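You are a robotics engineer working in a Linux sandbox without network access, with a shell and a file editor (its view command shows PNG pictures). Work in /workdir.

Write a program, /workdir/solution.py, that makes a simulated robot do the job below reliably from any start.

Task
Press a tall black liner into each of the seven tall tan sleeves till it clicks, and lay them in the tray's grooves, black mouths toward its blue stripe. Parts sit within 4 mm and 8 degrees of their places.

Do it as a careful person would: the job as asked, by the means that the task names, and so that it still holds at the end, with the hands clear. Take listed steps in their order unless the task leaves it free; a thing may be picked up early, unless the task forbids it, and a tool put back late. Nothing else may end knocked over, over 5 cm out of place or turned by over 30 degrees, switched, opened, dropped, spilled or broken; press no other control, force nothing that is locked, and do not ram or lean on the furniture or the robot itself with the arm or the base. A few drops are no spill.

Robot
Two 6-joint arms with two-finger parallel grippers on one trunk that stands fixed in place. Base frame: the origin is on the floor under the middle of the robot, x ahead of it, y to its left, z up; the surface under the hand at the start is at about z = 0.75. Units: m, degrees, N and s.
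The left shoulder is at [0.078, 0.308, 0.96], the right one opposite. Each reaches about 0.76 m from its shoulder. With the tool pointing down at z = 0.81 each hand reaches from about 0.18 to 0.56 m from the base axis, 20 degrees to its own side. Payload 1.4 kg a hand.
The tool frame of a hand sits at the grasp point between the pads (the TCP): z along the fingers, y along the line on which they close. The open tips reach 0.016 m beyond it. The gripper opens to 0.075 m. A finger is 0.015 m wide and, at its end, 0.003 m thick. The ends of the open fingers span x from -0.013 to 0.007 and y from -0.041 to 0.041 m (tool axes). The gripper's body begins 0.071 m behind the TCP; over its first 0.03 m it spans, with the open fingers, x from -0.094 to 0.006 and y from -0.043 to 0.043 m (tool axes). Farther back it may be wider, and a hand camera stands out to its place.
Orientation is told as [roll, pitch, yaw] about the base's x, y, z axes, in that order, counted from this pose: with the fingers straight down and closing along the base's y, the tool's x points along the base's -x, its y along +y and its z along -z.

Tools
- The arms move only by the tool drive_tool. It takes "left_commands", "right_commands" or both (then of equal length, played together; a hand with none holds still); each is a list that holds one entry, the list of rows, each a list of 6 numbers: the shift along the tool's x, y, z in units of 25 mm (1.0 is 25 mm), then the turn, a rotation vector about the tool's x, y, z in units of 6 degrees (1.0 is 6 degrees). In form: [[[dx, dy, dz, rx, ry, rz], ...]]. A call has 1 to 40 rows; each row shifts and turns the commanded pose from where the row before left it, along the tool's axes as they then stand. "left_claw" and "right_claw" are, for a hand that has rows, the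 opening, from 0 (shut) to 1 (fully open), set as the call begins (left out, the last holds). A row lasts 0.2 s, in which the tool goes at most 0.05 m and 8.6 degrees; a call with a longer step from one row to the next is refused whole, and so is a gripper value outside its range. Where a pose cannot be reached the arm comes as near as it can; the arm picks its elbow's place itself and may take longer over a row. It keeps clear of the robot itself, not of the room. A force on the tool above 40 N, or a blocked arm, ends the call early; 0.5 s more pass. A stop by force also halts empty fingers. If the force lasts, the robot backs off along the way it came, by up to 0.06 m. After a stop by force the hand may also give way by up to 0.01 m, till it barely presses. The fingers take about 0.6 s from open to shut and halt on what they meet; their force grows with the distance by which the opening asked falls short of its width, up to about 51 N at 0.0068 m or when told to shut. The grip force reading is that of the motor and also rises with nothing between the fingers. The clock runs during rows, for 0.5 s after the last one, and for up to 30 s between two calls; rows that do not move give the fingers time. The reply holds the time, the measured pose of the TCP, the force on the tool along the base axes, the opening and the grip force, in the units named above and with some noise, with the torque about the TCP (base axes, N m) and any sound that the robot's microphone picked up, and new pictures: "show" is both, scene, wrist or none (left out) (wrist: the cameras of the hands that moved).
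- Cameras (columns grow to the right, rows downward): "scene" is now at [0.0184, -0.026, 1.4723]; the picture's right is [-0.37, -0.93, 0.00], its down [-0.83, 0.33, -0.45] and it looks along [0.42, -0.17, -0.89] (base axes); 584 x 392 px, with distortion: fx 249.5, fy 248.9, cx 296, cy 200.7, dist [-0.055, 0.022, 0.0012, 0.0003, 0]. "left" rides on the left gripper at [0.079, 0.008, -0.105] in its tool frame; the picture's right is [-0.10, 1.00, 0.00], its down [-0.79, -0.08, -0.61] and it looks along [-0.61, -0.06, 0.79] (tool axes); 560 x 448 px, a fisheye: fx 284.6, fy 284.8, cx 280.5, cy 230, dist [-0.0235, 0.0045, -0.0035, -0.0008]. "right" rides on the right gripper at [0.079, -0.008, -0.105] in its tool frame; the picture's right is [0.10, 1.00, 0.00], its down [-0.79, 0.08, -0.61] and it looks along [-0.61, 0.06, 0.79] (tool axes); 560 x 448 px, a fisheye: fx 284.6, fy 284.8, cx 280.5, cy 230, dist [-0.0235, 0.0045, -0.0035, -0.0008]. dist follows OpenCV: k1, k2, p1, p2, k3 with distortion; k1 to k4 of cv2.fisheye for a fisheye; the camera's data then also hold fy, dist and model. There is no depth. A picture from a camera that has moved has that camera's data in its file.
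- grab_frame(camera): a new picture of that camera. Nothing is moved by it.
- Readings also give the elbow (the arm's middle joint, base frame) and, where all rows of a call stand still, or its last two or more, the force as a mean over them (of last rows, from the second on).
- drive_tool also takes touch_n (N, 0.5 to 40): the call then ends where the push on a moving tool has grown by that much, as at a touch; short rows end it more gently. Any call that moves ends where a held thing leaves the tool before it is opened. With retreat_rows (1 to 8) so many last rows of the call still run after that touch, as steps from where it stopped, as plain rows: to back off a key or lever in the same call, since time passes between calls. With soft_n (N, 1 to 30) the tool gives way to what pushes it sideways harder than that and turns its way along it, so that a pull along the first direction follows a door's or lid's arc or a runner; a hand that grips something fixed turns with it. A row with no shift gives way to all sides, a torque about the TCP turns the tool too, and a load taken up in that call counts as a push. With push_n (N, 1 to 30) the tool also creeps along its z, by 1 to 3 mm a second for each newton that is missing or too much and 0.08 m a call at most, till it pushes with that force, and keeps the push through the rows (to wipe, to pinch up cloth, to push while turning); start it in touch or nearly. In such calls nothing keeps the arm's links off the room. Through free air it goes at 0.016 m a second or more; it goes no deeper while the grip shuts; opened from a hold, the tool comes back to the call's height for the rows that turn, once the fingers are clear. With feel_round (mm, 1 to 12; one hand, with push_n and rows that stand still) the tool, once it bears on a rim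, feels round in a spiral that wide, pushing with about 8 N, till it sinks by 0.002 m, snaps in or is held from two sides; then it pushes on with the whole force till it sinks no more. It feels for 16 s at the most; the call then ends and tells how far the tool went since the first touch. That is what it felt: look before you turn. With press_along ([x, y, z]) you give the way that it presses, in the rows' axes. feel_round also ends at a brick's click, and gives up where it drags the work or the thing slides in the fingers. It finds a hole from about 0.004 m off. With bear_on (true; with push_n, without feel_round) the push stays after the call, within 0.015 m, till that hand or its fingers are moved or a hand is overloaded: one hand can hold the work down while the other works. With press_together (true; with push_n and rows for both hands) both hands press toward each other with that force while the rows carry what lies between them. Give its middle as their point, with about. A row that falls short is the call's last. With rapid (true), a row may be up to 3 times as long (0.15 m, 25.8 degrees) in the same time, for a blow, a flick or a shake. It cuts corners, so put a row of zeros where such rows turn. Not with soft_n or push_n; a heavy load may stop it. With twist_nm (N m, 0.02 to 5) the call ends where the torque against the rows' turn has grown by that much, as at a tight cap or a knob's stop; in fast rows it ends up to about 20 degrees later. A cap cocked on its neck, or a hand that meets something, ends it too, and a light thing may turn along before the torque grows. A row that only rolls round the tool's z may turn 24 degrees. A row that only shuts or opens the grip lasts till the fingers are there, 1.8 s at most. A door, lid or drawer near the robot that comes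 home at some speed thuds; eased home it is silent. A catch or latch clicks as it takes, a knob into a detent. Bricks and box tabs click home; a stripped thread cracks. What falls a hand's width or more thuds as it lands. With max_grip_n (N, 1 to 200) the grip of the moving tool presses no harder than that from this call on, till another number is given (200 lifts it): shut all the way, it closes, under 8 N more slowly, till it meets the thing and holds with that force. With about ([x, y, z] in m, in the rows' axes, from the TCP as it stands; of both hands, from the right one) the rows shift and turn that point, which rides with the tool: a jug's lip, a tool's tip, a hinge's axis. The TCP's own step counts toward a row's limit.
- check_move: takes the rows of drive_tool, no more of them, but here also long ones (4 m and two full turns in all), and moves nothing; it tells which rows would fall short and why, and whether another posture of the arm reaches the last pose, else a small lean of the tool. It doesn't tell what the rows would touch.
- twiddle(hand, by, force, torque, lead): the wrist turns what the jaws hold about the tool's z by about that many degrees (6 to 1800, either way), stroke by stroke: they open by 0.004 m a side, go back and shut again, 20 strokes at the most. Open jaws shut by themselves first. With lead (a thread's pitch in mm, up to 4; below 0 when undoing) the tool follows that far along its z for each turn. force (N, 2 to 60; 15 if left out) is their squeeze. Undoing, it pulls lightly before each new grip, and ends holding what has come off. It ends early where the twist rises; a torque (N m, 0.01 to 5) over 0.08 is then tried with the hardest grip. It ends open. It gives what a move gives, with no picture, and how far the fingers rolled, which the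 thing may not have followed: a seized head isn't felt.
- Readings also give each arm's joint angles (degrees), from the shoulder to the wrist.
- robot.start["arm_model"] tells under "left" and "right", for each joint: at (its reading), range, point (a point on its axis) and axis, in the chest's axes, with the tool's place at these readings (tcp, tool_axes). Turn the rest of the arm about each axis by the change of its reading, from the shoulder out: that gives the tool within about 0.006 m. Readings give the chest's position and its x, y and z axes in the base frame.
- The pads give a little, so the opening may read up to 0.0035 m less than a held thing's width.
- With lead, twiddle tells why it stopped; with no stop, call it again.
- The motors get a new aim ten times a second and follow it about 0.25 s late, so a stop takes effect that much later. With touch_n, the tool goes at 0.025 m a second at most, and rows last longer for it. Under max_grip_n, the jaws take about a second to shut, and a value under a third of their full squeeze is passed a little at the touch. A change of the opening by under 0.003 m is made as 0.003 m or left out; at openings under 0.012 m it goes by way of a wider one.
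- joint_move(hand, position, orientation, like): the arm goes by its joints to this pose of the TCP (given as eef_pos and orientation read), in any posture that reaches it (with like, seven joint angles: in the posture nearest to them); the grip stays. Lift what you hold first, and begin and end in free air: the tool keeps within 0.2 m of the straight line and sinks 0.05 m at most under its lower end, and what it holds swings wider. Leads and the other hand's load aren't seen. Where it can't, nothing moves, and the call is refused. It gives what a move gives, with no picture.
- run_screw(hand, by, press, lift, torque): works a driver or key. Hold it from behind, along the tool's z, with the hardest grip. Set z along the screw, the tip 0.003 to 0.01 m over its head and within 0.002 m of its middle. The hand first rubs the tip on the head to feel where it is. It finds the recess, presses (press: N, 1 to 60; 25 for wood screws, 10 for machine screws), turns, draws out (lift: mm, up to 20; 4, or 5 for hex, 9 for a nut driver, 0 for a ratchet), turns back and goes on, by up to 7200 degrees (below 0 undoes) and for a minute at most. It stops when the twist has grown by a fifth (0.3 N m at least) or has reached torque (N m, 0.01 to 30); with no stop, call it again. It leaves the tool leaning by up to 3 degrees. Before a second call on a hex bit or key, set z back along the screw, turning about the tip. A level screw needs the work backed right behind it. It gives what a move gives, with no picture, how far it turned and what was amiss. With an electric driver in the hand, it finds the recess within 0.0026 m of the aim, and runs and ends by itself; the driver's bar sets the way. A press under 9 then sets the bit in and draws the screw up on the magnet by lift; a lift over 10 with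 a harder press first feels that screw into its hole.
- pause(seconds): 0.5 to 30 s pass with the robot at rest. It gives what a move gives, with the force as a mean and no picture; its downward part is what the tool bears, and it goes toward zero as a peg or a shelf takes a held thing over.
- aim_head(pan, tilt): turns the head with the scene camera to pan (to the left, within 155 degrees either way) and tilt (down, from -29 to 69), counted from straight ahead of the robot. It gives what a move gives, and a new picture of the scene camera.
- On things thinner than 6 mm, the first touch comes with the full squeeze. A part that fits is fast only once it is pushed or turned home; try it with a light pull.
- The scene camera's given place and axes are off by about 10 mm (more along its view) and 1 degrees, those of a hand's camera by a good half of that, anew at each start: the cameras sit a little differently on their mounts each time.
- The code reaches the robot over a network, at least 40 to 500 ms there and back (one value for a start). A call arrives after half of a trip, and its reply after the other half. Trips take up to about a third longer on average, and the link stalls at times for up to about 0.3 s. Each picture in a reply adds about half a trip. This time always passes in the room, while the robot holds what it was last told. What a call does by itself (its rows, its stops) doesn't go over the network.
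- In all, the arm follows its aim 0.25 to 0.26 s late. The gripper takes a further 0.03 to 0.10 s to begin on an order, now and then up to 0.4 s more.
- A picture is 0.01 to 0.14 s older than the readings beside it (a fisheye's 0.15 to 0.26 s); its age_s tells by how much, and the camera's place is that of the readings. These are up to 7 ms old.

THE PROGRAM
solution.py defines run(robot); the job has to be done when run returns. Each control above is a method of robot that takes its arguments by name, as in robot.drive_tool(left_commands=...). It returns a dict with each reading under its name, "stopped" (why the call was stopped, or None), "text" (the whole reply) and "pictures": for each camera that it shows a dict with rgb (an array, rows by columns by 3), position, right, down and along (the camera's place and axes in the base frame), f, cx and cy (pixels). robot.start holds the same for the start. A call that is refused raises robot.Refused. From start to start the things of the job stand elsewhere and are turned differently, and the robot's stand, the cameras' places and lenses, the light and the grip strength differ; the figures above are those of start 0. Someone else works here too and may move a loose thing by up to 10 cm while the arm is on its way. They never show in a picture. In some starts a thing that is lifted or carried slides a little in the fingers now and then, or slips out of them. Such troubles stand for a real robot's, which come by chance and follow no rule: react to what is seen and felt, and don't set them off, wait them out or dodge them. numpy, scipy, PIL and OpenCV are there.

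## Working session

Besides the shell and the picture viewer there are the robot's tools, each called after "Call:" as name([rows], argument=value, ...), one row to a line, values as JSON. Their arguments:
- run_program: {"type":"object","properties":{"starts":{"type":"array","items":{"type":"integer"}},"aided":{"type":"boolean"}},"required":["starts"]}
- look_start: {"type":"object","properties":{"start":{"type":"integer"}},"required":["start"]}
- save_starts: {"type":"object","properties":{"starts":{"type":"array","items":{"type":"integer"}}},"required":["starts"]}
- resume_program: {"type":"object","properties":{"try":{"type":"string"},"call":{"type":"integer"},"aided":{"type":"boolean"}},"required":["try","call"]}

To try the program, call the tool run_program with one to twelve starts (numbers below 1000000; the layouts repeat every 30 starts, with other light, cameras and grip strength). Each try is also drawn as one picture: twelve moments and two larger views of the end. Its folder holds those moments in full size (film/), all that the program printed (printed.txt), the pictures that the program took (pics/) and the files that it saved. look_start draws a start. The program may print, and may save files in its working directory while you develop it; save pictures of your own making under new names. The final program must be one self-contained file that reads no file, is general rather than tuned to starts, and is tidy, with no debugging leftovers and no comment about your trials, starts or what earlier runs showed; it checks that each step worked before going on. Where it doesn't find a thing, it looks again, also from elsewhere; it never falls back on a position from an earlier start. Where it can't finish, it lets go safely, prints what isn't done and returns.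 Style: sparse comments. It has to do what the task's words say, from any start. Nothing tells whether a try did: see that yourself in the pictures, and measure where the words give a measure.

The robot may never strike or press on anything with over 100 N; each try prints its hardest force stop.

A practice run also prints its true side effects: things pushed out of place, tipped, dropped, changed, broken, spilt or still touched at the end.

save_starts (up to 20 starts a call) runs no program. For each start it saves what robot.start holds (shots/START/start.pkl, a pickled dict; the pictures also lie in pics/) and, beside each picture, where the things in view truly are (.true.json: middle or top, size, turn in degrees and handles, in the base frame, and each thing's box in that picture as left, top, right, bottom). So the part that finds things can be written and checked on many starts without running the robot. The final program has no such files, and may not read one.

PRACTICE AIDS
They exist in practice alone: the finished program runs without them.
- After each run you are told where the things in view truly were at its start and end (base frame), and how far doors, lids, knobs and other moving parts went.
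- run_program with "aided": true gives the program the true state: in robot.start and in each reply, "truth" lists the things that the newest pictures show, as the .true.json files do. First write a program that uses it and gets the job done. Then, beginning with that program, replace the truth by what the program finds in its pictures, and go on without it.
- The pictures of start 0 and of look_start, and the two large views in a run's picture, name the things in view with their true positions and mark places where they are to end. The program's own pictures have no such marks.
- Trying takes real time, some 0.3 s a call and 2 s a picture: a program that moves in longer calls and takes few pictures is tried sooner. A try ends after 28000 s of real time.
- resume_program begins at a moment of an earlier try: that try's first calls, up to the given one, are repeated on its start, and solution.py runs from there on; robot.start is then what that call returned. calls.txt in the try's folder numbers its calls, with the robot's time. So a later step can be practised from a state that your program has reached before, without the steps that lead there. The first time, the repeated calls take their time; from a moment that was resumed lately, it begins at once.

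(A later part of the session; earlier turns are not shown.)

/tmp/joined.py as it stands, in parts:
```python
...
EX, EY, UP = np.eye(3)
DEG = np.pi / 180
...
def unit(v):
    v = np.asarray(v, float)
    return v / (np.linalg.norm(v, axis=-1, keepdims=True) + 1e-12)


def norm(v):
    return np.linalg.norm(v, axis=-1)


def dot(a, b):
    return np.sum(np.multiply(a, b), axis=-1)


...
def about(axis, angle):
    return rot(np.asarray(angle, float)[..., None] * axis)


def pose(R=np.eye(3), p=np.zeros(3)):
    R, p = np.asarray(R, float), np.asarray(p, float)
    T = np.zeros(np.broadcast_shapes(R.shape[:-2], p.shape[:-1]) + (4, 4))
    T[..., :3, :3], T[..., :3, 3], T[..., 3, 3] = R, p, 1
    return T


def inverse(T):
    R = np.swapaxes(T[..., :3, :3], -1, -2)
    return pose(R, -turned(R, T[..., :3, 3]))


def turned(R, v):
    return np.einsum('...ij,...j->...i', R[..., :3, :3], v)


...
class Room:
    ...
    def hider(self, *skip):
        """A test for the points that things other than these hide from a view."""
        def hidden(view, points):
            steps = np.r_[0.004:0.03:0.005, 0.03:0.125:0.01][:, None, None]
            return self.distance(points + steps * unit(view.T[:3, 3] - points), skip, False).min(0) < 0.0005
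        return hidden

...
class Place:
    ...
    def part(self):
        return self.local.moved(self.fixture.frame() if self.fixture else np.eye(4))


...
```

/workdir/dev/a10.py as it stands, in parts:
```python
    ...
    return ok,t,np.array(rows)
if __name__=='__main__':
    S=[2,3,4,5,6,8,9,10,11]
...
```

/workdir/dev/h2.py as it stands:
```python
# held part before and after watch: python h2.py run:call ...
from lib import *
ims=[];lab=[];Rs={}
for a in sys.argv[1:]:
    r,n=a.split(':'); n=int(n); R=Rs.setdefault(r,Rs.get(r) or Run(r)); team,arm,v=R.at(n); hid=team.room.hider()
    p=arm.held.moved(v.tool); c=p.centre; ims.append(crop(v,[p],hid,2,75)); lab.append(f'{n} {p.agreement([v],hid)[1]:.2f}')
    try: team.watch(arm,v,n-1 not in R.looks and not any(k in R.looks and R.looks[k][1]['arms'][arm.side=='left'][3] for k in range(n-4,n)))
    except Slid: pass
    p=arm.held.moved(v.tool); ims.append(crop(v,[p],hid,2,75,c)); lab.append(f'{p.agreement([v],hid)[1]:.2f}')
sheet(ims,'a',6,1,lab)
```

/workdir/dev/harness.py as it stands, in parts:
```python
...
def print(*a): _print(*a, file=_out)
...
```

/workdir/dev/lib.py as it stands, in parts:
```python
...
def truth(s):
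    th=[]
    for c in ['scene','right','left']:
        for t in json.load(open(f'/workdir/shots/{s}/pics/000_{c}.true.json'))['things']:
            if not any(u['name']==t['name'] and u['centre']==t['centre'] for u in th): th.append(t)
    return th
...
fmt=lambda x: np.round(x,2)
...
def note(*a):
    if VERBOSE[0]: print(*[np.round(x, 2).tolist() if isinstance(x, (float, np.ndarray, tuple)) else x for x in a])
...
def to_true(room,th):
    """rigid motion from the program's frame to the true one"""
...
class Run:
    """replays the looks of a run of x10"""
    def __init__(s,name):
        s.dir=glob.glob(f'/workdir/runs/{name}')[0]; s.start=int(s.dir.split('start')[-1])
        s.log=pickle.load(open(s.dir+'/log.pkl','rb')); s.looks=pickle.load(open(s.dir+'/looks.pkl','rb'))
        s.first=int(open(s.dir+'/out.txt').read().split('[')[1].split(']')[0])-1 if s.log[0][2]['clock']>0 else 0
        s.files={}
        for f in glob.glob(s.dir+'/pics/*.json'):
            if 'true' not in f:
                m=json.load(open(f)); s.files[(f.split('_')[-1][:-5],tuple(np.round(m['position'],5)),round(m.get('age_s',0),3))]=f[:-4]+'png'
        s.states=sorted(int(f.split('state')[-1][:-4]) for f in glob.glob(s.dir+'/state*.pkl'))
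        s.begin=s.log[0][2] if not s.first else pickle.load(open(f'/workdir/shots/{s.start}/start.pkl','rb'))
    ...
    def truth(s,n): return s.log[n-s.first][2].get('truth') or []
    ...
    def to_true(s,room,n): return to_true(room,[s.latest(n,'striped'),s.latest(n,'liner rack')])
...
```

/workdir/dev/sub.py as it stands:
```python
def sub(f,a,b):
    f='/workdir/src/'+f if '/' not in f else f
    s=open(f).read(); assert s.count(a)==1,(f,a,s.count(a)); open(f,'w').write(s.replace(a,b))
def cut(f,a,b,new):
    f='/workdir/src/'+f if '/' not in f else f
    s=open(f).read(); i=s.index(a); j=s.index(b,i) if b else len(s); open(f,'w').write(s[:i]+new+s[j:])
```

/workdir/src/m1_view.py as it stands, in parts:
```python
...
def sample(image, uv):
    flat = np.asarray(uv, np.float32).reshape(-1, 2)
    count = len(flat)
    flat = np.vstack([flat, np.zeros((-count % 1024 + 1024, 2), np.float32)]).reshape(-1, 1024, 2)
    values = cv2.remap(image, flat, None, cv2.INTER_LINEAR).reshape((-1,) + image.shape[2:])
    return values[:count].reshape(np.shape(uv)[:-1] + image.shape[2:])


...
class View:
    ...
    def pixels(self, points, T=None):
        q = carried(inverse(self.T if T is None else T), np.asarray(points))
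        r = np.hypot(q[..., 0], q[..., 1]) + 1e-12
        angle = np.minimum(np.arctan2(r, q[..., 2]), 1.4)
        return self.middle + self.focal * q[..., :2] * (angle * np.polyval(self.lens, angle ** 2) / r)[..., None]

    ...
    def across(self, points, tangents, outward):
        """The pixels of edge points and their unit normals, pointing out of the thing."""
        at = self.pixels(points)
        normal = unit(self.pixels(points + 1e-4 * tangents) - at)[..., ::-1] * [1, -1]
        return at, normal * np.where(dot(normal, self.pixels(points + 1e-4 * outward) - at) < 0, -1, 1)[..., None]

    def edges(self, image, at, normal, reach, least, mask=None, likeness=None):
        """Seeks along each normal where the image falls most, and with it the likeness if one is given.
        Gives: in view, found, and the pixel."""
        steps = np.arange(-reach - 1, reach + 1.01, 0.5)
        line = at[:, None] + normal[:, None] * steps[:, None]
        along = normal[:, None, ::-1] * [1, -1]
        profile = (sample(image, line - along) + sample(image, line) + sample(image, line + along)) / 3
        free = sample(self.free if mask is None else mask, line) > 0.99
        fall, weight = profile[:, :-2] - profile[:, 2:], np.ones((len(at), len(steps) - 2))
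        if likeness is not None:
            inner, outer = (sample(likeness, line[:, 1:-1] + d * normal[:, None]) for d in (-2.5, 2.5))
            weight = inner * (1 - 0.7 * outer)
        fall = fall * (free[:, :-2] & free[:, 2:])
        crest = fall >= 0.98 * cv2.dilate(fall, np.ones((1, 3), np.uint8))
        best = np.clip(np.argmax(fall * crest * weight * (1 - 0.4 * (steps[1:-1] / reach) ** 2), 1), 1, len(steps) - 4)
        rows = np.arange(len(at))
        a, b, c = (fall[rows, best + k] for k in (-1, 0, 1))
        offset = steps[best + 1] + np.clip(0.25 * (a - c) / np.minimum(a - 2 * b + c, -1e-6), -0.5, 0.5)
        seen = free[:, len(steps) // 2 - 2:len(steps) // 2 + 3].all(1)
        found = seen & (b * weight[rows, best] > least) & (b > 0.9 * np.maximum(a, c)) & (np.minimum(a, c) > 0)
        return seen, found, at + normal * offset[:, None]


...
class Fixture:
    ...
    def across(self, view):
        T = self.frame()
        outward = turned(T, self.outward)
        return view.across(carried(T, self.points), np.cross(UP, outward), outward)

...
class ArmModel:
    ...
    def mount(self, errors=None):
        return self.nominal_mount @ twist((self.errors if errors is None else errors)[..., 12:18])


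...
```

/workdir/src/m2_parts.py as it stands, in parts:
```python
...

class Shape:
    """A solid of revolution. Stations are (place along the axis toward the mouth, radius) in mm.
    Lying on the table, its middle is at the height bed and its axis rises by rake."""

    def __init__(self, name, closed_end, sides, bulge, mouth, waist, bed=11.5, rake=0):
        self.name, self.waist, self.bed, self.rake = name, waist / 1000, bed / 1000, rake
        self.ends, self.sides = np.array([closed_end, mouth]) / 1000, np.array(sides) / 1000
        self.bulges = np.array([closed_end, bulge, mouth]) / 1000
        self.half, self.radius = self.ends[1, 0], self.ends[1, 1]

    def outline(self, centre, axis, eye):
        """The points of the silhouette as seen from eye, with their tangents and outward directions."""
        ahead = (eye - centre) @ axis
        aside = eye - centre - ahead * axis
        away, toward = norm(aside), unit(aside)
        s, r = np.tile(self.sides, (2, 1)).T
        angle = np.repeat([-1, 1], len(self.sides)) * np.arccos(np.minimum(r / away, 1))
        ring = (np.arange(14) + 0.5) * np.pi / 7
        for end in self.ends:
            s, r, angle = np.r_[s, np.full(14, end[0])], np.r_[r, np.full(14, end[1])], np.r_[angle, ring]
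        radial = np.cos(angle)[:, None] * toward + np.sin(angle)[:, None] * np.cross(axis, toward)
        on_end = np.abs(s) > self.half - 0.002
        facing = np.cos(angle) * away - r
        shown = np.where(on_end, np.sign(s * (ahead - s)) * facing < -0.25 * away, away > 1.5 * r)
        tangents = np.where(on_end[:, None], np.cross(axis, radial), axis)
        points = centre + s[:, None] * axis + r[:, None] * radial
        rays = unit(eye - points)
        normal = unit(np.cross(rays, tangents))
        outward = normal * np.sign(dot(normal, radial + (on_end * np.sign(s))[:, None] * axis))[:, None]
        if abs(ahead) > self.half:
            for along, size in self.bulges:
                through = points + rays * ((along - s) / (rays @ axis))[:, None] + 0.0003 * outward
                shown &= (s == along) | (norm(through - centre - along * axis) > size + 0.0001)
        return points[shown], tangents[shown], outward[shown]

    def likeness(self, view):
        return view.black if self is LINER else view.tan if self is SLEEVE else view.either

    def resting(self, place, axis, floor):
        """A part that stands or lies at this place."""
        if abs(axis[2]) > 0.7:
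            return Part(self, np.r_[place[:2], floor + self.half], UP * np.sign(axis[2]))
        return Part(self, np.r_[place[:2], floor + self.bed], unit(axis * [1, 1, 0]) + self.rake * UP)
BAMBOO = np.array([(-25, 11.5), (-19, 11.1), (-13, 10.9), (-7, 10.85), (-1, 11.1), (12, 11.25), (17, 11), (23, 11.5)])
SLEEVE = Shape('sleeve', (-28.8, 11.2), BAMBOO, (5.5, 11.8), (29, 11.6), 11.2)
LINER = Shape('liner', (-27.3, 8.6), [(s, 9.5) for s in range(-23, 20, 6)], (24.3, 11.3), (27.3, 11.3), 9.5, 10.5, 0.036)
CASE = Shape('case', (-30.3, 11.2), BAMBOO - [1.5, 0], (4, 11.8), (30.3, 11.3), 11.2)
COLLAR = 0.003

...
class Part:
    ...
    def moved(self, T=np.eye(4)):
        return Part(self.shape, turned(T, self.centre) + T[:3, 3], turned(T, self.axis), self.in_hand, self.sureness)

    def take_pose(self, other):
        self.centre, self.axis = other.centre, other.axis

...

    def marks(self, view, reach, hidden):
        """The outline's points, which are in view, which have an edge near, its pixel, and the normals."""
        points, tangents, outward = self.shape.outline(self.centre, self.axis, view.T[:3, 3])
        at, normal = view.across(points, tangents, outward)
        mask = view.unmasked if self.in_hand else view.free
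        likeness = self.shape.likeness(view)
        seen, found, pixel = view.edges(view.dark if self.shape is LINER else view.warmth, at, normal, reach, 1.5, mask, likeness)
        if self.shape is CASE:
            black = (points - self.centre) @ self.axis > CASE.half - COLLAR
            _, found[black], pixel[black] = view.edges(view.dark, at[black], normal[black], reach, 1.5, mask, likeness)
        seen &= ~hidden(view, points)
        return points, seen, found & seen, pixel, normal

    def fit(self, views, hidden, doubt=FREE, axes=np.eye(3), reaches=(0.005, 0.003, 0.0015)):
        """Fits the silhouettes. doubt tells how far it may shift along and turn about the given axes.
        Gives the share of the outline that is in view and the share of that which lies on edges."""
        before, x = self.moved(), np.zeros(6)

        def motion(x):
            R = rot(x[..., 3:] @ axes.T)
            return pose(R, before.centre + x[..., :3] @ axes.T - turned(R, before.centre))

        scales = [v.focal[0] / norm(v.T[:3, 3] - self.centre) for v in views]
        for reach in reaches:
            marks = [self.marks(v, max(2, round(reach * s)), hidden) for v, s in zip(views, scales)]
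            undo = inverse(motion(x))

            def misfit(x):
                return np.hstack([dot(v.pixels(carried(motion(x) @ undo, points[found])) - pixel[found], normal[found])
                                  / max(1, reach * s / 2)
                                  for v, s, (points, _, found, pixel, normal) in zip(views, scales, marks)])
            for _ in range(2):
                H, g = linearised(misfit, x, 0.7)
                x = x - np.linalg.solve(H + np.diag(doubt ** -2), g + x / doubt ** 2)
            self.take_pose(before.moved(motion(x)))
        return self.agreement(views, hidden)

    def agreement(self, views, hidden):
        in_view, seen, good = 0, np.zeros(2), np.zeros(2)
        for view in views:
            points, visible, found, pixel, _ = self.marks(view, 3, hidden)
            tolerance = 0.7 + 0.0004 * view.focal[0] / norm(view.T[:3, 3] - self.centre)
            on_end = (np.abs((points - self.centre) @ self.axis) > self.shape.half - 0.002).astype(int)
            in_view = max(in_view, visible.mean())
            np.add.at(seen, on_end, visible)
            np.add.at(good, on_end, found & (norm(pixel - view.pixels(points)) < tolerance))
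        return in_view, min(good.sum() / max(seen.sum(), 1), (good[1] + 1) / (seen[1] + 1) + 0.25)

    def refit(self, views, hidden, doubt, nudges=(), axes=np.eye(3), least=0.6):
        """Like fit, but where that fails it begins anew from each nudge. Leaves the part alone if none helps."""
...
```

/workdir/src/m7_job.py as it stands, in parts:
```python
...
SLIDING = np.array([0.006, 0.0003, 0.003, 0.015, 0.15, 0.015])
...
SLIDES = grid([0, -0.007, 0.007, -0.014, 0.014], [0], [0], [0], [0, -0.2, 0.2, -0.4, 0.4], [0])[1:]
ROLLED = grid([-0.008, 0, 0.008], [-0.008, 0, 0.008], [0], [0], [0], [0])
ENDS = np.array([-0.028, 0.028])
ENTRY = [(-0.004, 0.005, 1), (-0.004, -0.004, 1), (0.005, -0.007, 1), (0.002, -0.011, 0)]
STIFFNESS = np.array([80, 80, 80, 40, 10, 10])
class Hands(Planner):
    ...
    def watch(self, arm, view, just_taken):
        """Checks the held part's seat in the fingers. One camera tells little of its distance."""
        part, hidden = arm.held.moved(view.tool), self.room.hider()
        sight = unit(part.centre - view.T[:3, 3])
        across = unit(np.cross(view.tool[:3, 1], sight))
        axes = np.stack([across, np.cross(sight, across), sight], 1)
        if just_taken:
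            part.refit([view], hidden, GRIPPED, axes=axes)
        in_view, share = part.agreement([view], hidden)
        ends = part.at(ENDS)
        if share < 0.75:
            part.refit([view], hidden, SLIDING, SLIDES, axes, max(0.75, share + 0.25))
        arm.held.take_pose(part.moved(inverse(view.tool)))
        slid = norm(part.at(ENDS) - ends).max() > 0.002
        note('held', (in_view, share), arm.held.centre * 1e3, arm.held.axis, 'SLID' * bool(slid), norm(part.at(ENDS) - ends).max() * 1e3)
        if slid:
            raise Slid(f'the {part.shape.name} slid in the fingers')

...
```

```bash
cd /workdir/dev; cat > _e.py <<'EOF'
from sub import *
cut('m2_parts.py',"class Shape:","    def likeness",'''class Shape:
    """A solid of revolution. Stations are (place along the axis toward the mouth, radius) in mm; a seam is where
    the colour changes. Lying on the table, its middle is at the height bed and its axis rises by rake."""

    def __init__(self, name, closed_end, sides, bulges, mouth, waist, seams=(), bed=11.5, rake=0):
        self.name, self.waist, self.bed, self.rake = name, waist / 1000, bed / 1000, rake
        self.sides, self.rings = np.array(sides) / 1000, np.array([closed_end, mouth, *seams]) / 1000
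        self.bulges = np.array([closed_end, *bulges, mouth]) / 1000
        self.half, self.radius = mouth[0] / 1000, 0.0115

    def outline(self, centre, axis, eye):
        """The points of the silhouette and the seams as seen from eye, their tangents and outward directions."""
        ahead = (eye - centre) @ axis
        aside = eye - centre - ahead * axis
        away, toward = norm(aside), unit(aside)
        s, r = np.vstack([self.sides, self.sides, np.repeat(self.rings, 16, 0)]).T
        grazing = np.arccos(np.minimum(self.sides[:, 1] / away, 1))
        angle = np.r_[-grazing, grazing, np.tile(np.arange(16) + 0.5, len(self.rings)) * np.pi / 8]
        ring = (np.arange(len(s)) - 2 * len(self.sides)) // 16
        radial = np.cos(angle)[:, None] * toward + np.sin(angle)[:, None] * np.cross(axis, toward)
        facing = np.cos(angle) * away - r
        shown = np.where(ring >= 0, np.sign(s * (ahead - s)) * facing < -0.25 * away, away > 1.5 * r)
        tangents = np.where(ring[:, None] >= 0, np.cross(axis, radial), axis)
        points = centre + s[:, None] * axis + r[:, None] * radial
        rays = unit(eye - points)
        normal = unit(np.cross(rays, tangents))
        leaving = (ring < 2)[:, None] * radial + ((ring >= 0) * np.sign(s))[:, None] * axis
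        outward = normal * np.sign(dot(normal, leaving))[:, None]
        for along, size in self.bulges if abs(ahead) > self.half else ():
            through = points + rays * ((along - s) / (rays @ axis))[:, None] + 0.0003 * outward
            shown &= (np.abs(s - along) < 0.0035) | (norm(through - centre - along * axis) > size + 0.0001)
        shown = np.where(ring == 2, facing > 0.3 * away + 0.012, shown)
        return points[shown], tangents[shown], outward[shown]

''')
cut('m2_parts.py',"SLEEVE = Shape","COLLAR =",'''SLEEVE = Shape('sleeve', (-28.8, 11.2), BAMBOO, [(5.5, 11.8)], (29, 11.9), 11.2)
LINER = Shape('liner', (-27.3, 8.6), [(s, 9.5) for s in range(-23, 20, 6)], [], (27.3, 11.3), 9.5, bed=10.5, rake=0.036)
CASE = Shape('case', (-30.3, 11.2), BAMBOO - [1.5, 0], [(4, 11.8), (27.5, 11.9)], (30.3, 11.3), 11.2, [(27.5, 11.6)])
''')
cut('m2_parts.py',"    def marks(self","    def fit(",'''    def marks(self, view, reach, hidden):
        """The outline's points, which are in view, which have an edge near, its pixel, and the normals."""
        points, tangents, outward = self.shape.outline(self.centre, self.axis, view.T[:3, 3])
        at, normal = view.across(points, tangents, outward)
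        mask = view.unmasked if self.in_hand else view.free
        image, likeness = (view.dark, view.black) if self.shape is LINER else (view.warmth, view.tan)
        seen, found, pixel = view.edges(image, at, normal, reach, 1.5, mask, likeness)
        if self.shape is CASE:
            black = (points - self.centre) @ self.axis > CASE.half - 0.001
            _, found[black], pixel[black] = view.edges(view.dark, at[black], normal[black], reach, 1.5, mask, view.either)
        seen &= ~hidden(view, points)
        return points, seen, found & seen, pixel, normal

    def belied(self, view, hidden):
        """At how many points of the outline the picture shows something else just within it."""
        points, seen, _, _, normal = self.marks(view, 2, hidden)
        inner = np.array([view.pixels(points) - depth * normal for depth in (1.5, 3)])
        tan = (self.shape is not LINER) & ((points - self.centre) @ self.axis < CASE.half - 0.001)
        likeness = np.where(tan, sample(view.tan, inner), sample(self.shape.likeness(view), inner))
        return np.sum(seen & (likeness.max(0) < 0.3))

''')
sub('m2_parts.py',"on_end = (np.abs((points - self.centre) @ self.axis) > self.shape.half - 0.002).astype(int)","on_end = (np.abs((points - self.centre) @ self.axis) > 0.027).astype(int)")
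sub('m1_view.py',"inner * (1 - 0.7 * outer)","inner * (1 - outer)")
cut('m7_job.py',"        in_view, share = part.agreement([view], hidden)\n        ends","        if slid:",'''        trial, belied = part.moved(), part.belied(view, hidden)
        slid = (belied >= 3 and trial.refit([view], hidden, SLIDING, SLIDES, axes, 0.7)
                and trial.belied(view, hidden) < belied / 2)
        arm.held.take_pose((trial if slid else part).moved(inverse(view.tool)))
        note('held', part.agreement([view], hidden), belied, arm.held.centre * 1e3, arm.held.axis, 'SLID' * bool(slid))
''')
sub('m7_job.py',"ENDS = np.array([-0.028, 0.028])\n","")
EOF
python _e.py; cat > h3.py <<'EOF'
# replays whole carries with the present code: false slides, errors, and recovery from made-up slides
from lib import *
from multiprocessing import Pool
import os
def one(name):
    R=Run(name); held=None; out=[]; rows=[]; rec=[]; rng=np.random.default_rng(1)
    for n,(side,d) in sorted(R.looks.items()):
        if not d['arms'][side=='left'][3]:
            if not any(a[3] for a in d['arms']): held=None
            continue
        team,arm,v=R.at(n); T=R.to_true(team.room,n); fresh=held is None
        if not fresh: arm.held=held
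        try: team.watch(arm,v,fresh); slid=''
        except Slid: slid='SLID'
        held=arm.held.moved(); p=held.moved(v.tool).moved(T); c=p.centre-(p.shape is CASE)*.0015*p.axis
        t=min([t for t in R.truth(n) if ('liner' if p.shape is LINER else 'sleeve') in t['name'] and 'tall' in t['name']],key=lambda t:norm(c-t['centre']),default=None)
        if t is None or norm(c-t['centre'])>.03: continue
        e=turned(inverse(T@v.tool),c-t['centre'])*1e3; tilt=np.degrees(np.arccos(abs(p.axis[2])))-min(t['tilt'],180-t['tilt'])
        b=held.moved(v.tool).belied(v,team.room.hider())
        rows.append([('sleeve','liner','case').index(p.shape.name),*e,tilt])
        if slid or norm(e)>4.5 or abs(tilt)>4 or b>=3: out.append(f'{name}:{n} {"*"*fresh} {p.shape.name} err {fmt(e)} tilt {tilt:.0f} belied {b} {slid}')
        if len(sys.argv)>2 and not fresh and n%3==0 and abs(held.axis[1])<.5:
            # a slide along the axis and a turn about the pads
            ang=rng.normal()*8*DEG; M=pose(about(EY,ang),held.axis*rng.normal()*.004); M[:3,3]+=np.array([0,0,.008])-about(EY,ang)@[0,0,.008]
            arm.held=held.moved(M); E=np.array([-.028,.028]); before=norm(arm.held.at(E)-held.at(E)).max()
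            try: team.watch(arm,v,False)
            except Slid: pass
            rec.append([rows[-1][0],before*1e3,norm(arm.held.at(E)-held.at(E)).max()*1e3,abs(unit(held.centre-arm.mount()[:3,3])@held.axis),n])
    return out,rows,rec
if __name__=='__main__':
    names=[os.path.basename(d) for d in sorted(glob.glob(f'/workdir/runs/{sys.argv[1]}*')) if os.path.getsize(d+'/looks.pkl')>1000]
    res=Pool(2).map(one,names)
    for r in res: print('\n'.join(r[0][:14]))
    A=np.array([x for r in res for x in r[1]]); B=np.array([x for r in res for x in r[2]])
    for k in range(3):
        a=A[A[:,0]==k,1:]; print(('sleeve','liner','case')[k],len(a),'mean',a.mean(0),'sd',a.std(0))
        for lo,hi in((0,.8),(.8,1)) if len(B) else ():
            b=B[(B[:,0]==k)&(B[:,1]>3)&(B[:,3]>lo)&(B[:,3]<=hi)]
            if len(b): print('    view',lo,len(b),'slide quartiles',np.percentile(b[:,1],[25,50,75,95]),'left',np.percentile(b[:,2],[25,50,75,95]),'worse',np.mean(b[:,2]>b[:,1]+1))
EOF
export OMP_NUM_THREADS=1; time python h3.py 026 1; python a10.py
```

```text
026_start0:186 * case err [ 2.92 -3.98  0.83] tilt -1 belied 0 
026_start0:585  case err [0.77 0.92 0.39] tilt 1 belied 0 SLID
026_start0:670 * case err [0.01 0.89 0.38] tilt 0 belied 4 

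026_start2:97 * case err [ 4.51 -1.75  0.77] tilt -0 belied 0 
026_start2:555 * sleeve err [ 2.15 -1.92  0.15] tilt -8 belied 0 
026_start2:557  sleeve err [ 2.79 -0.77 -0.68] tilt -9 belied 0 
026_start2:558  sleeve err [ 3.07 -0.71 -0.42] tilt -9 belied 0 
026_start3:380  case err [-0.96  0.59  0.19] tilt 1 belied 3 
026_start3:465 * case err [ 5.49 -0.23  1.16] tilt 9 belied 0 SLID
026_start3:467  case err [ 5.01 -0.44  1.78] tilt -12 belied 1 
026_start3:469  case err [ 4.95 -0.15  2.33] tilt -12 belied 0 
026_start3:470  case err [ 6.21 -0.54  2.49] tilt -12 belied 0 
026_start3:520 * sleeve err [ 1.17  1.7  -4.49] tilt 0 belied 3 
026_start3:521  sleeve err [ 1.31  0.61 -1.3 ] tilt -5 belied 1 SLID
026_start3:522  sleeve err [ 1.5   0.38 -1.43] tilt -6 belied 0 

026_start5:505  liner err [-1.66  0.92  0.6 ] tilt -1 belied 0 SLID
026_start8:257  sleeve err [ 3.33 -0.2  -5.03] tilt -0 belied 0 
026_start8:258  sleeve err [ 3.04 -0.7  -5.1 ] tilt -2 belied 0 
sleeve 168 mean [ 0.1   0.11 -0.63 -0.17] sd [1.27 0.77 1.1  1.58]
    view 0.8 27 slide quartiles [ 3.84  4.07  6.89 10.84] left [3.67 3.94 4.41 8.07] worse 0.0
liner 207 mean [-0.42  0.22  0.07  0.4 ] sd [0.95 0.7  1.   0.64]
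    view 0 6 slide quartiles [ 7.    8.06  9.96 12.81] left [2.78 5.4  6.58 9.54] worse 0.0
    view 0.8 21 slide quartiles [4.18 5.35 5.53 8.36] left [3.91 4.69 5.5  7.41] worse 0.0
case 302 mean [ 0.39  0.   -0.3  -0.01] sd [1.04 0.91 0.79 1.55]
    view 0 40 slide quartiles [ 3.95  5.72  7.68 14.84] left [0.74 1.2  3.45 8.52] worse 0.025
    view 0.8 13 slide quartiles [ 4.14  4.84  5.65 13.32] left [ 3.61  4.84  7.98 13.32] worse 0.07692307692307693
[True, True, True, True, True, True, True, True, True] [3.5, 3.7, 3.9, 3.6, 3.8, 3.9, 3.9, 3.6, 3.5]
standing sleeve 40 rms [0.63 0.71 0.35 0.  ] max [1.32 1.36 0.62 0.  ] share 0.99 0.97 sure 0.86 nearer % 0.68 0.48
lying sleeve 16 rms [0.37 0.56 0.42 0.48] max [0.56 1.05 1.25 1.22] share 0.95 0.91 sure 0.12 nearer % -0.92 0.64
lying liner 56 rms [ 0.58  0.52  0.5  19.18] max [ 1.46  1.47  0.85 82.85] share 0.92 0.74 sure 0.18 nearer % -1.0 0.61
real	0m37.976s
user	1m10.396s
sys	0m0.682s
```

```bash
cd /workdir/dev; python h2.py 026_start0:{585,670} 026_start3:{465,380,520,521} 026_start5:{505,504} 026_start2:{555,557,666} 026_start8:221
```

```text
(no output)
```

View /workdir/view/a.png

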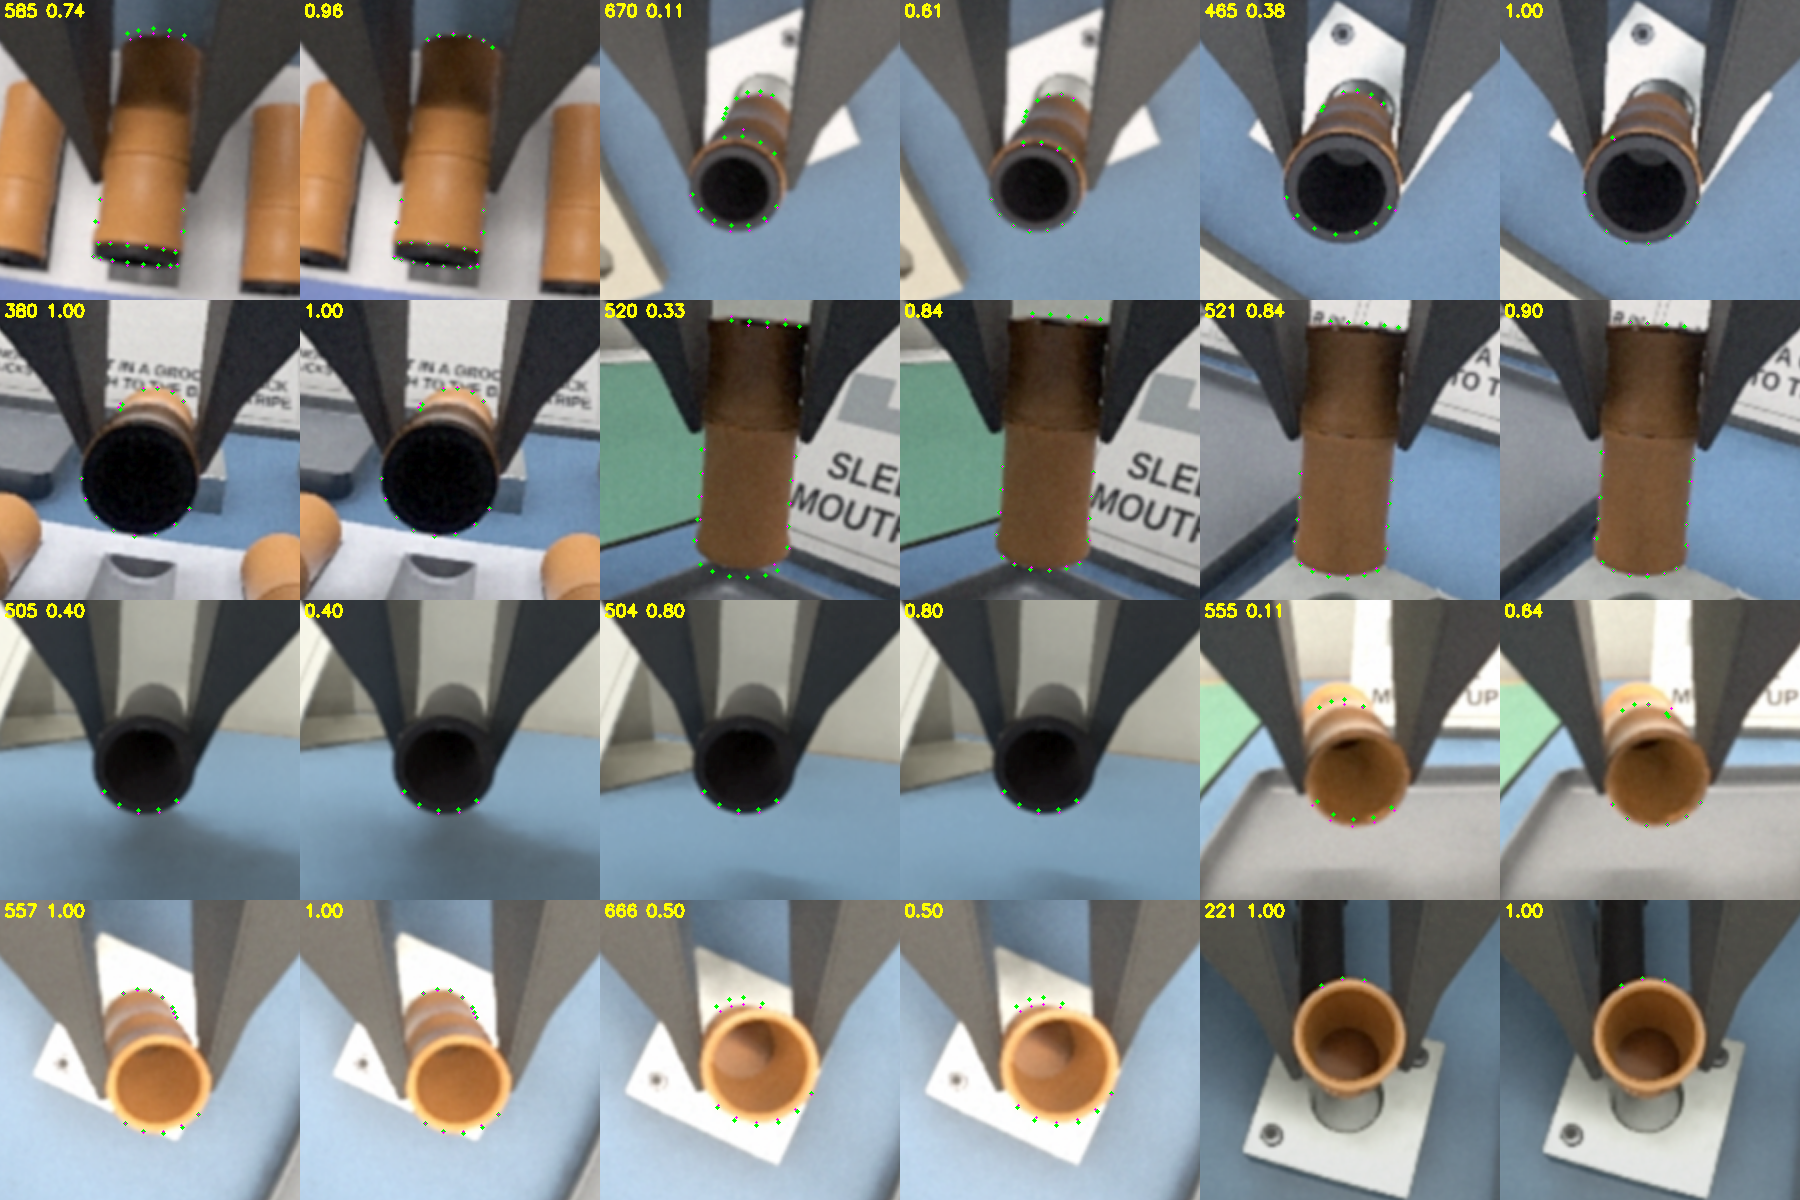

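```bash
cd /workdir/dev; cat > _e.py <<'EOF'
from sub import *
sub('m2_parts.py',"        shown = np.where(ring >= 0, np.sign(s * (ahead - s)) * facing < -0.25 * away, away > 1.5 * r)\n",
"""        end_on = abs(ahead) > 2 * away + self.half
        shown = np.where(ring >= 0, end_on | (np.sign(s * (ahead - s)) * facing < -0.25 * away), away > 1.5 * r)
""")
cut('m2_parts.py',"    def belied(self","    def fit(",'''    def belied(self, view, hidden):
        """At how many points of the outline the picture shows something else within it, or more tan beyond it."""
        points, seen, _, _, normal = self.marks(view, 2, hidden)
        inner, outer = (view.pixels(points) + np.multiply.outer(d, normal) for d in ([-1.5, -3], [2, 3.5]))
        tan = (self.shape is not LINER) & ((points - self.centre) @ self.axis < CASE.half - 0.001)
        lacking = np.where(tan, sample(view.tan, inner), sample(self.shape.likeness(view), inner)).max(0) < 0.3
        excess = (self.shape is not LINER) & (sample(view.tan * view.unmasked, outer).min(0) > 0.6)
        return np.sum(seen & (lacking | excess))

''')
EOF
python _e.py; export OMP_NUM_THREADS=1; for d in 0.0004 0.001 0.0025; do sed -i "s/^GRIPPED = .*/GRIPPED = np.array([0.0015, 0.0003, $d, 0.015, 0.015, 0.015])/" ../src/m7_job.py; echo "#### $d"; python h3.py 026 1 | grep -v '^$'; done
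```

```text
#### 0.0004
026_start0:79 * case err [ 0.89 -0.53 -1.32] tilt -0 belied 9 
026_start0:186 * case err [ 2.92 -3.98  0.83] tilt -1 belied 0 
026_start0:364 * case err [0.46 0.9  0.49] tilt 0 belied 4 
026_start0:366  case err [-1.53  0.31  2.25] tilt -1 belied 1 SLID
026_start0:536 * liner err [8.39 0.49 5.93] tilt -27 belied 0 SLID
026_start0:537  liner err [9.35 0.63 5.79] tilt -4 belied 0 
026_start0:538  liner err [8.94 1.33 5.43] tilt -4 belied 0 
026_start0:585  case err [0.77 0.92 0.39] tilt 1 belied 0 SLID
026_start0:670 * case err [6.28 1.   6.12] tilt 17 belied 1 SLID
026_start0:672  case err [-1.42  0.5   1.2 ] tilt 1 belied 0 SLID
026_start2:97 * case err [ 4.51 -1.75  0.77] tilt -0 belied 0 
026_start2:417 * case err [-0.22  0.34  0.16] tilt 1 belied 3 
026_start2:521 * case err [-1.47 -0.72 -0.29] tilt 1 belied 3 
026_start2:555 * sleeve err [-0.46 -1.88 -1.38] tilt -1 belied 0 SLID
026_start3:78 * case err [5.38 0.12 1.81] tilt 9 belied 0 SLID
026_start3:80  case err [5.08 0.22 1.9 ] tilt -11 belied 0 
026_start3:81  case err [4.4  0.2  2.57] tilt -11 belied 1 
026_start3:219 * case err [ 0.33  0.13 -0.79] tilt 1 belied 4 
026_start3:286 * case err [0.06 0.07 0.13] tilt 1 belied 4 
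026_start3:303 * sleeve err [-1.62  0.19 -0.37] tilt -1 belied 5 
026_start3:378 * case err [4.35 0.58 2.5 ] tilt 10 belied 1 SLID
026_start3:380  case err [3.77 0.54 2.62] tilt -10 belied 3 
026_start3:381  case err [3.72 0.47 2.65] tilt -10 belied 2 
026_start3:465 * case err [ 5.16 -0.29  0.66] tilt 8 belied 0 SLID
026_start3:467  case err [ 4.68 -0.5   1.28] tilt -11 belied 1 
026_start3:469  case err [ 4.62 -0.21  1.83] tilt -11 belied 0 
026_start3:470  case err [ 5.88 -0.6   1.99] tilt -11 belied 0 
026_start3:520 * sleeve err [ 1.17  1.7  -4.49] tilt 0 belied 3 
026_start4:231 * case err [ 1.04  0.65 -0.02] tilt -1 belied 5 
026_start4:320  sleeve err [ 1.96  0.42 -0.8 ] tilt -2 belied 0 SLID
026_start5:284 * case err [ 1.21 -0.   -0.96] tilt -2 belied 3 
026_start5:505  liner err [-1.65  0.93  0.6 ] tilt -1 belied 0 SLID
026_start8:80 * case err [-0.12 -0.02  0.21] tilt 0 belied 5 
026_start8:183  case err [10.06  0.84 10.23] tilt -26 belied 0 SLID
026_start8:257  sleeve err [ 3.12 -0.18 -5.21] tilt -1 belied 0 
026_start8:258  sleeve err [ 2.84 -0.67 -5.28] tilt -1 belied 0 
026_start8:418 * case err [ 0.16  0.45 -1.3 ] tilt -0 belied 5 
026_start8:698 * case err [10.33  0.6   9.44] tilt 25 belied 0 SLID
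026_start8:700  case err [10.6  -0.46 10.47] tilt -26 belied 1 
026_start8:701  case err [10.28 -0.32 11.23] tilt -26 belied 1 
sleeve 168 mean [ 0.11  0.12 -0.66 -0.06] sd [1.18 0.76 1.14 1.02]
    view 0.8 27 slide quartiles [ 3.84  4.08  6.89 10.83] left [3.63 3.85 4.33 7.09] worse 0.037037037037037035
liner 207 mean [-0.28  0.22  0.17  0.24] sd [1.47 0.7  1.21 2.02]
    view 0 6 slide quartiles [ 7.    8.06  9.96 12.81] left [2.78 5.4  6.58 9.54] worse 0.0
    view 0.8 21 slide quartiles [4.18 5.35 5.53 8.36] left [3.91 5.35 5.49 7.41] worse 0.0
case 302 mean [ 0.64 -0.   -0.1  -0.21] sd [1.65 0.91 1.54 3.72]
    view 0 40 slide quartiles [ 3.95  5.72  7.68 14.84] left [0.61 0.97 1.78 6.33] worse 0.025
    view 0.8 14 slide quartiles [ 4.14  4.72  5.64 13.1 ] left [ 2.41  4.08  6.74 13.02] worse 0.14285714285714285
#### 0.001
026_start0:79 * case err [ 0.89 -0.53 -1.32] tilt -0 belied 9 
026_start0:186 * case err [ 3.11 -3.97  0.56] tilt -1 belied 0 
026_start0:364 * case err [0.26 0.94 0.85] tilt 0 belied 4 
026_start0:366  case err [-1.6   0.33  2.35] tilt -1 belied 1 SLID
026_start0:536 * liner err [8.39 0.49 5.93] tilt -27 belied 0 SLID
026_start0:537  liner err [9.35 0.63 5.79] tilt -4 belied 0 
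026_start0:538  liner err [8.94 1.33 5.43] tilt -4 belied 0 
026_start0:585  case err [0.76 0.93 0.38] tilt 1 belied 0 SLID
026_start0:670 * case err [5.85 1.01 6.26] tilt 16 belied 1 SLID
026_start0:672  case err [-1.48  0.48  1.42] tilt 1 belied 0 SLID
026_start2:97 * case err [ 4.51 -1.77  0.76] tilt -0 belied 0 
026_start2:417 * case err [-0.3   0.35  0.34] tilt 1 belied 3 
026_start2:521 * case err [-1.57 -0.74 -0.17] tilt 1 belied 3 
026_start2:555 * sleeve err [-0.44 -1.88 -1.41] tilt -1 belied 0 SLID
026_start3:78 * case err [5.45 0.12 1.67] tilt 9 belied 0 SLID
026_start3:80  case err [5.15 0.22 1.77] tilt -11 belied 0 
026_start3:81  case err [4.47 0.19 2.44] tilt -11 belied 1 
026_start3:219 * case err [ 0.31  0.11 -0.76] tilt 1 belied 4 
026_start3:286 * case err [0.11 0.06 0.05] tilt 1 belied 4 
026_start3:303 * sleeve err [-1.62  0.19 -0.37] tilt -1 belied 5 
026_start3:378 * case err [4.36 0.58 2.42] tilt 10 belied 1 SLID
026_start3:380  case err [3.79 0.53 2.53] tilt -10 belied 3 
026_start3:381  case err [3.73 0.47 2.56] tilt -10 belied 2 
026_start3:465 * case err [ 5.26 -0.3   0.48] tilt 9 belied 0 SLID
026_start3:467  case err [ 4.78 -0.51  1.1 ] tilt -11 belied 1 
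026_start3:469  case err [ 4.72 -0.22  1.66] tilt -11 belied 0 
026_start3:470  case err [ 5.98 -0.61  1.82] tilt -11 belied 0 
026_start3:521  sleeve err [ 1.    0.62 -1.16] tilt -4 belied 1 SLID
026_start4:231 * case err [0.98 0.65 0.04] tilt -1 belied 5 
026_start4:320  sleeve err [ 1.86  0.42 -0.52] tilt -2 belied 0 SLID
026_start5:505  liner err [-1.65  0.93  0.6 ] tilt -1 belied 0 SLID
026_start8:80 * case err [-0.23 -0.04  0.46] tilt 0 belied 5 
026_start8:183  case err [10.06  0.84 10.23] tilt -26 belied 0 SLID
026_start8:257  sleeve err [ 3.33 -0.2  -5.03] tilt -0 belied 0 
026_start8:258  sleeve err [ 3.04 -0.7  -5.1 ] tilt -2 belied 0 
026_start8:418 * case err [ 0.02  0.46 -1.06] tilt -0 belied 5 
026_start8:698 * case err [-0.35  0.59  0.09] tilt -0 belied 3 
sleeve 168 mean [ 0.19  0.12 -0.76 -0.03] sd [1.18 0.77 1.03 0.95]
    view 0.8 27 slide quartiles [ 3.84  4.08  6.86 10.76] left [3.62 3.85 4.29 7.07] worse 0.0
liner 207 mean [-0.19  0.22  0.06  0.22] sd [1.45 0.7  1.2  2.01]
    view 0 6 slide quartiles [ 7.    8.06  9.95 12.91] left [2.74 5.28 6.55 9.52] worse 0.0
    view 0.8 21 slide quartiles [4.17 5.36 5.5  8.36] left [3.91 5.36 5.47 7.41] worse 0.0
case 302 mean [ 0.58 -0.   -0.25 -0.11] sd [1.32 0.91 1.09 2.68]
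    view 0 41 slide quartiles [ 3.93  5.55  7.46 14.86] left [0.48 0.83 1.73 6.32] worse 0.024390243902439025
    view 0.8 14 slide quartiles [ 4.13  4.71  5.61 13.03] left [ 2.5   4.08  6.67 12.94] worse 0.14285714285714285
#### 0.0025
026_start0:79 * case err [ 0.89 -0.53 -1.32] tilt -0 belied 9 
026_start0:186 * case err [ 3.21 -3.98  0.41] tilt -1 belied 0 
026_start0:188  case err [ 1.33 -0.07 -1.16] tilt 1 belied 1 SLID
026_start0:364 * case err [-0.32  1.06  1.82] tilt 0 belied 4 
026_start0:366  case err [-1.69  0.35  2.5 ] tilt -1 belied 1 SLID
026_start0:536 * liner err [8.39 0.49 5.93] tilt -27 belied 0 SLID
026_start0:537  liner err [9.35 0.63 5.79] tilt -4 belied 0 
026_start0:538  liner err [8.94 1.33 5.43] tilt -4 belied 0 
026_start0:585  case err [0.8  0.91 0.3 ] tilt 1 belied 0 SLID
026_start0:670 * case err [5.45 1.03 6.22] tilt 16 belied 1 SLID
026_start0:672  case err [-1.42  0.51  1.21] tilt 1 belied 0 SLID
026_start2:97 * case err [ 4.49 -1.75  0.78] tilt -0 belied 0 
026_start2:417 * case err [-0.37  0.34  0.49] tilt 1 belied 3 
026_start2:521 * case err [ 4.31 -0.76  4.92] tilt 15 belied 0 SLID
026_start2:522  case err [ 6.26 -1.49  6.95] tilt -16 belied 1 
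026_start2:523  case err [ 5.26 -2.62  6.9 ] tilt -16 belied 0 
026_start2:555 * sleeve err [-0.28 -1.86 -1.66] tilt -1 belied 0 SLID
026_start3:78 * case err [5.09 0.14 1.55] tilt 8 belied 1 SLID
026_start3:80  case err [4.78 0.23 1.65] tilt -10 belied 2 
026_start3:81  case err [4.1  0.21 2.32] tilt -10 belied 2 
026_start3:219 * case err [ 0.29  0.1  -0.72] tilt 1 belied 4 
026_start3:286 * case err [ 0.17  0.06 -0.06] tilt 1 belied 4 
026_start3:303 * sleeve err [-1.62  0.19 -0.37] tilt -1 belied 5 
026_start3:378 * case err [4.39 0.57 2.19] tilt 10 belied 1 SLID
026_start3:380  case err [-0.28  0.57 -1.35] tilt 1 belied 1 SLID
026_start3:465 * case err [ 0.75 -0.21 -2.23] tilt -1 belied 4 
026_start4:231 * case err [ 1.22  0.64 -0.24] tilt -1 belied 5 
026_start4:320  sleeve err [ 1.83  0.41 -0.35] tilt -2 belied 0 SLID
026_start5:505  liner err [-1.65  0.93  0.6 ] tilt -1 belied 0 SLID
026_start8:80 * case err [-0.37 -0.03  0.79] tilt 0 belied 5 
026_start8:230  sleeve err [ 2.55  0.43 -3.91] tilt 1 belied 0 
026_start8:239  sleeve err [ 2.66  0.81 -3.63] tilt 1 belied 0 
026_start8:257  sleeve err [ 3.21 -0.18 -5.72] tilt -0 belied 0 
026_start8:258  sleeve err [ 2.93 -0.68 -5.79] tilt -2 belied 0 
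026_start8:418 * case err [-0.06  0.44 -0.65] tilt -0 belied 5 
026_start8:698 * case err [5.86 0.58 4.44] tilt 15 belied 0 SLID
026_start8:700  case err [ 6.13 -0.49  5.47] tilt -15 belied 0 
026_start8:701  case err [ 5.82 -0.34  6.23] tilt -16 belied 0 
sleeve 168 mean [ 0.35  0.13 -1.03  0.02] sd [1.21 0.77 1.02 0.84]
    view 0.8 27 slide quartiles [ 3.84  4.06  6.83 10.64] left [3.62 3.86 4.34 7.05] worse 0.07407407407407407
liner 207 mean [ 0.04  0.22 -0.34  0.13] sd [1.43 0.7  1.27 2.  ]
    view 0 6 slide quartiles [ 7.03  8.07  9.94 13.  ] left [2.63 5.28 6.56 9.52] worse 0.0
    view 0.8 21 slide quartiles [4.12 5.36 5.4  8.35] left [3.91 5.36 5.4  8.29] worse 0.0
case 302 mean [ 0.6   0.   -0.26  0.01] sd [1.26 0.91 1.29 2.71]
    view 0 41 slide quartiles [ 3.93  5.55  7.44 14.91] left [0.38 0.74 1.46 6.32] worse 0.024390243902439025
    view 0.8 13 slide quartiles [ 4.23  4.7   5.51 13.  ] left [ 0.93  4.27  5.51 13.03] worse 0.07692307692307693
```

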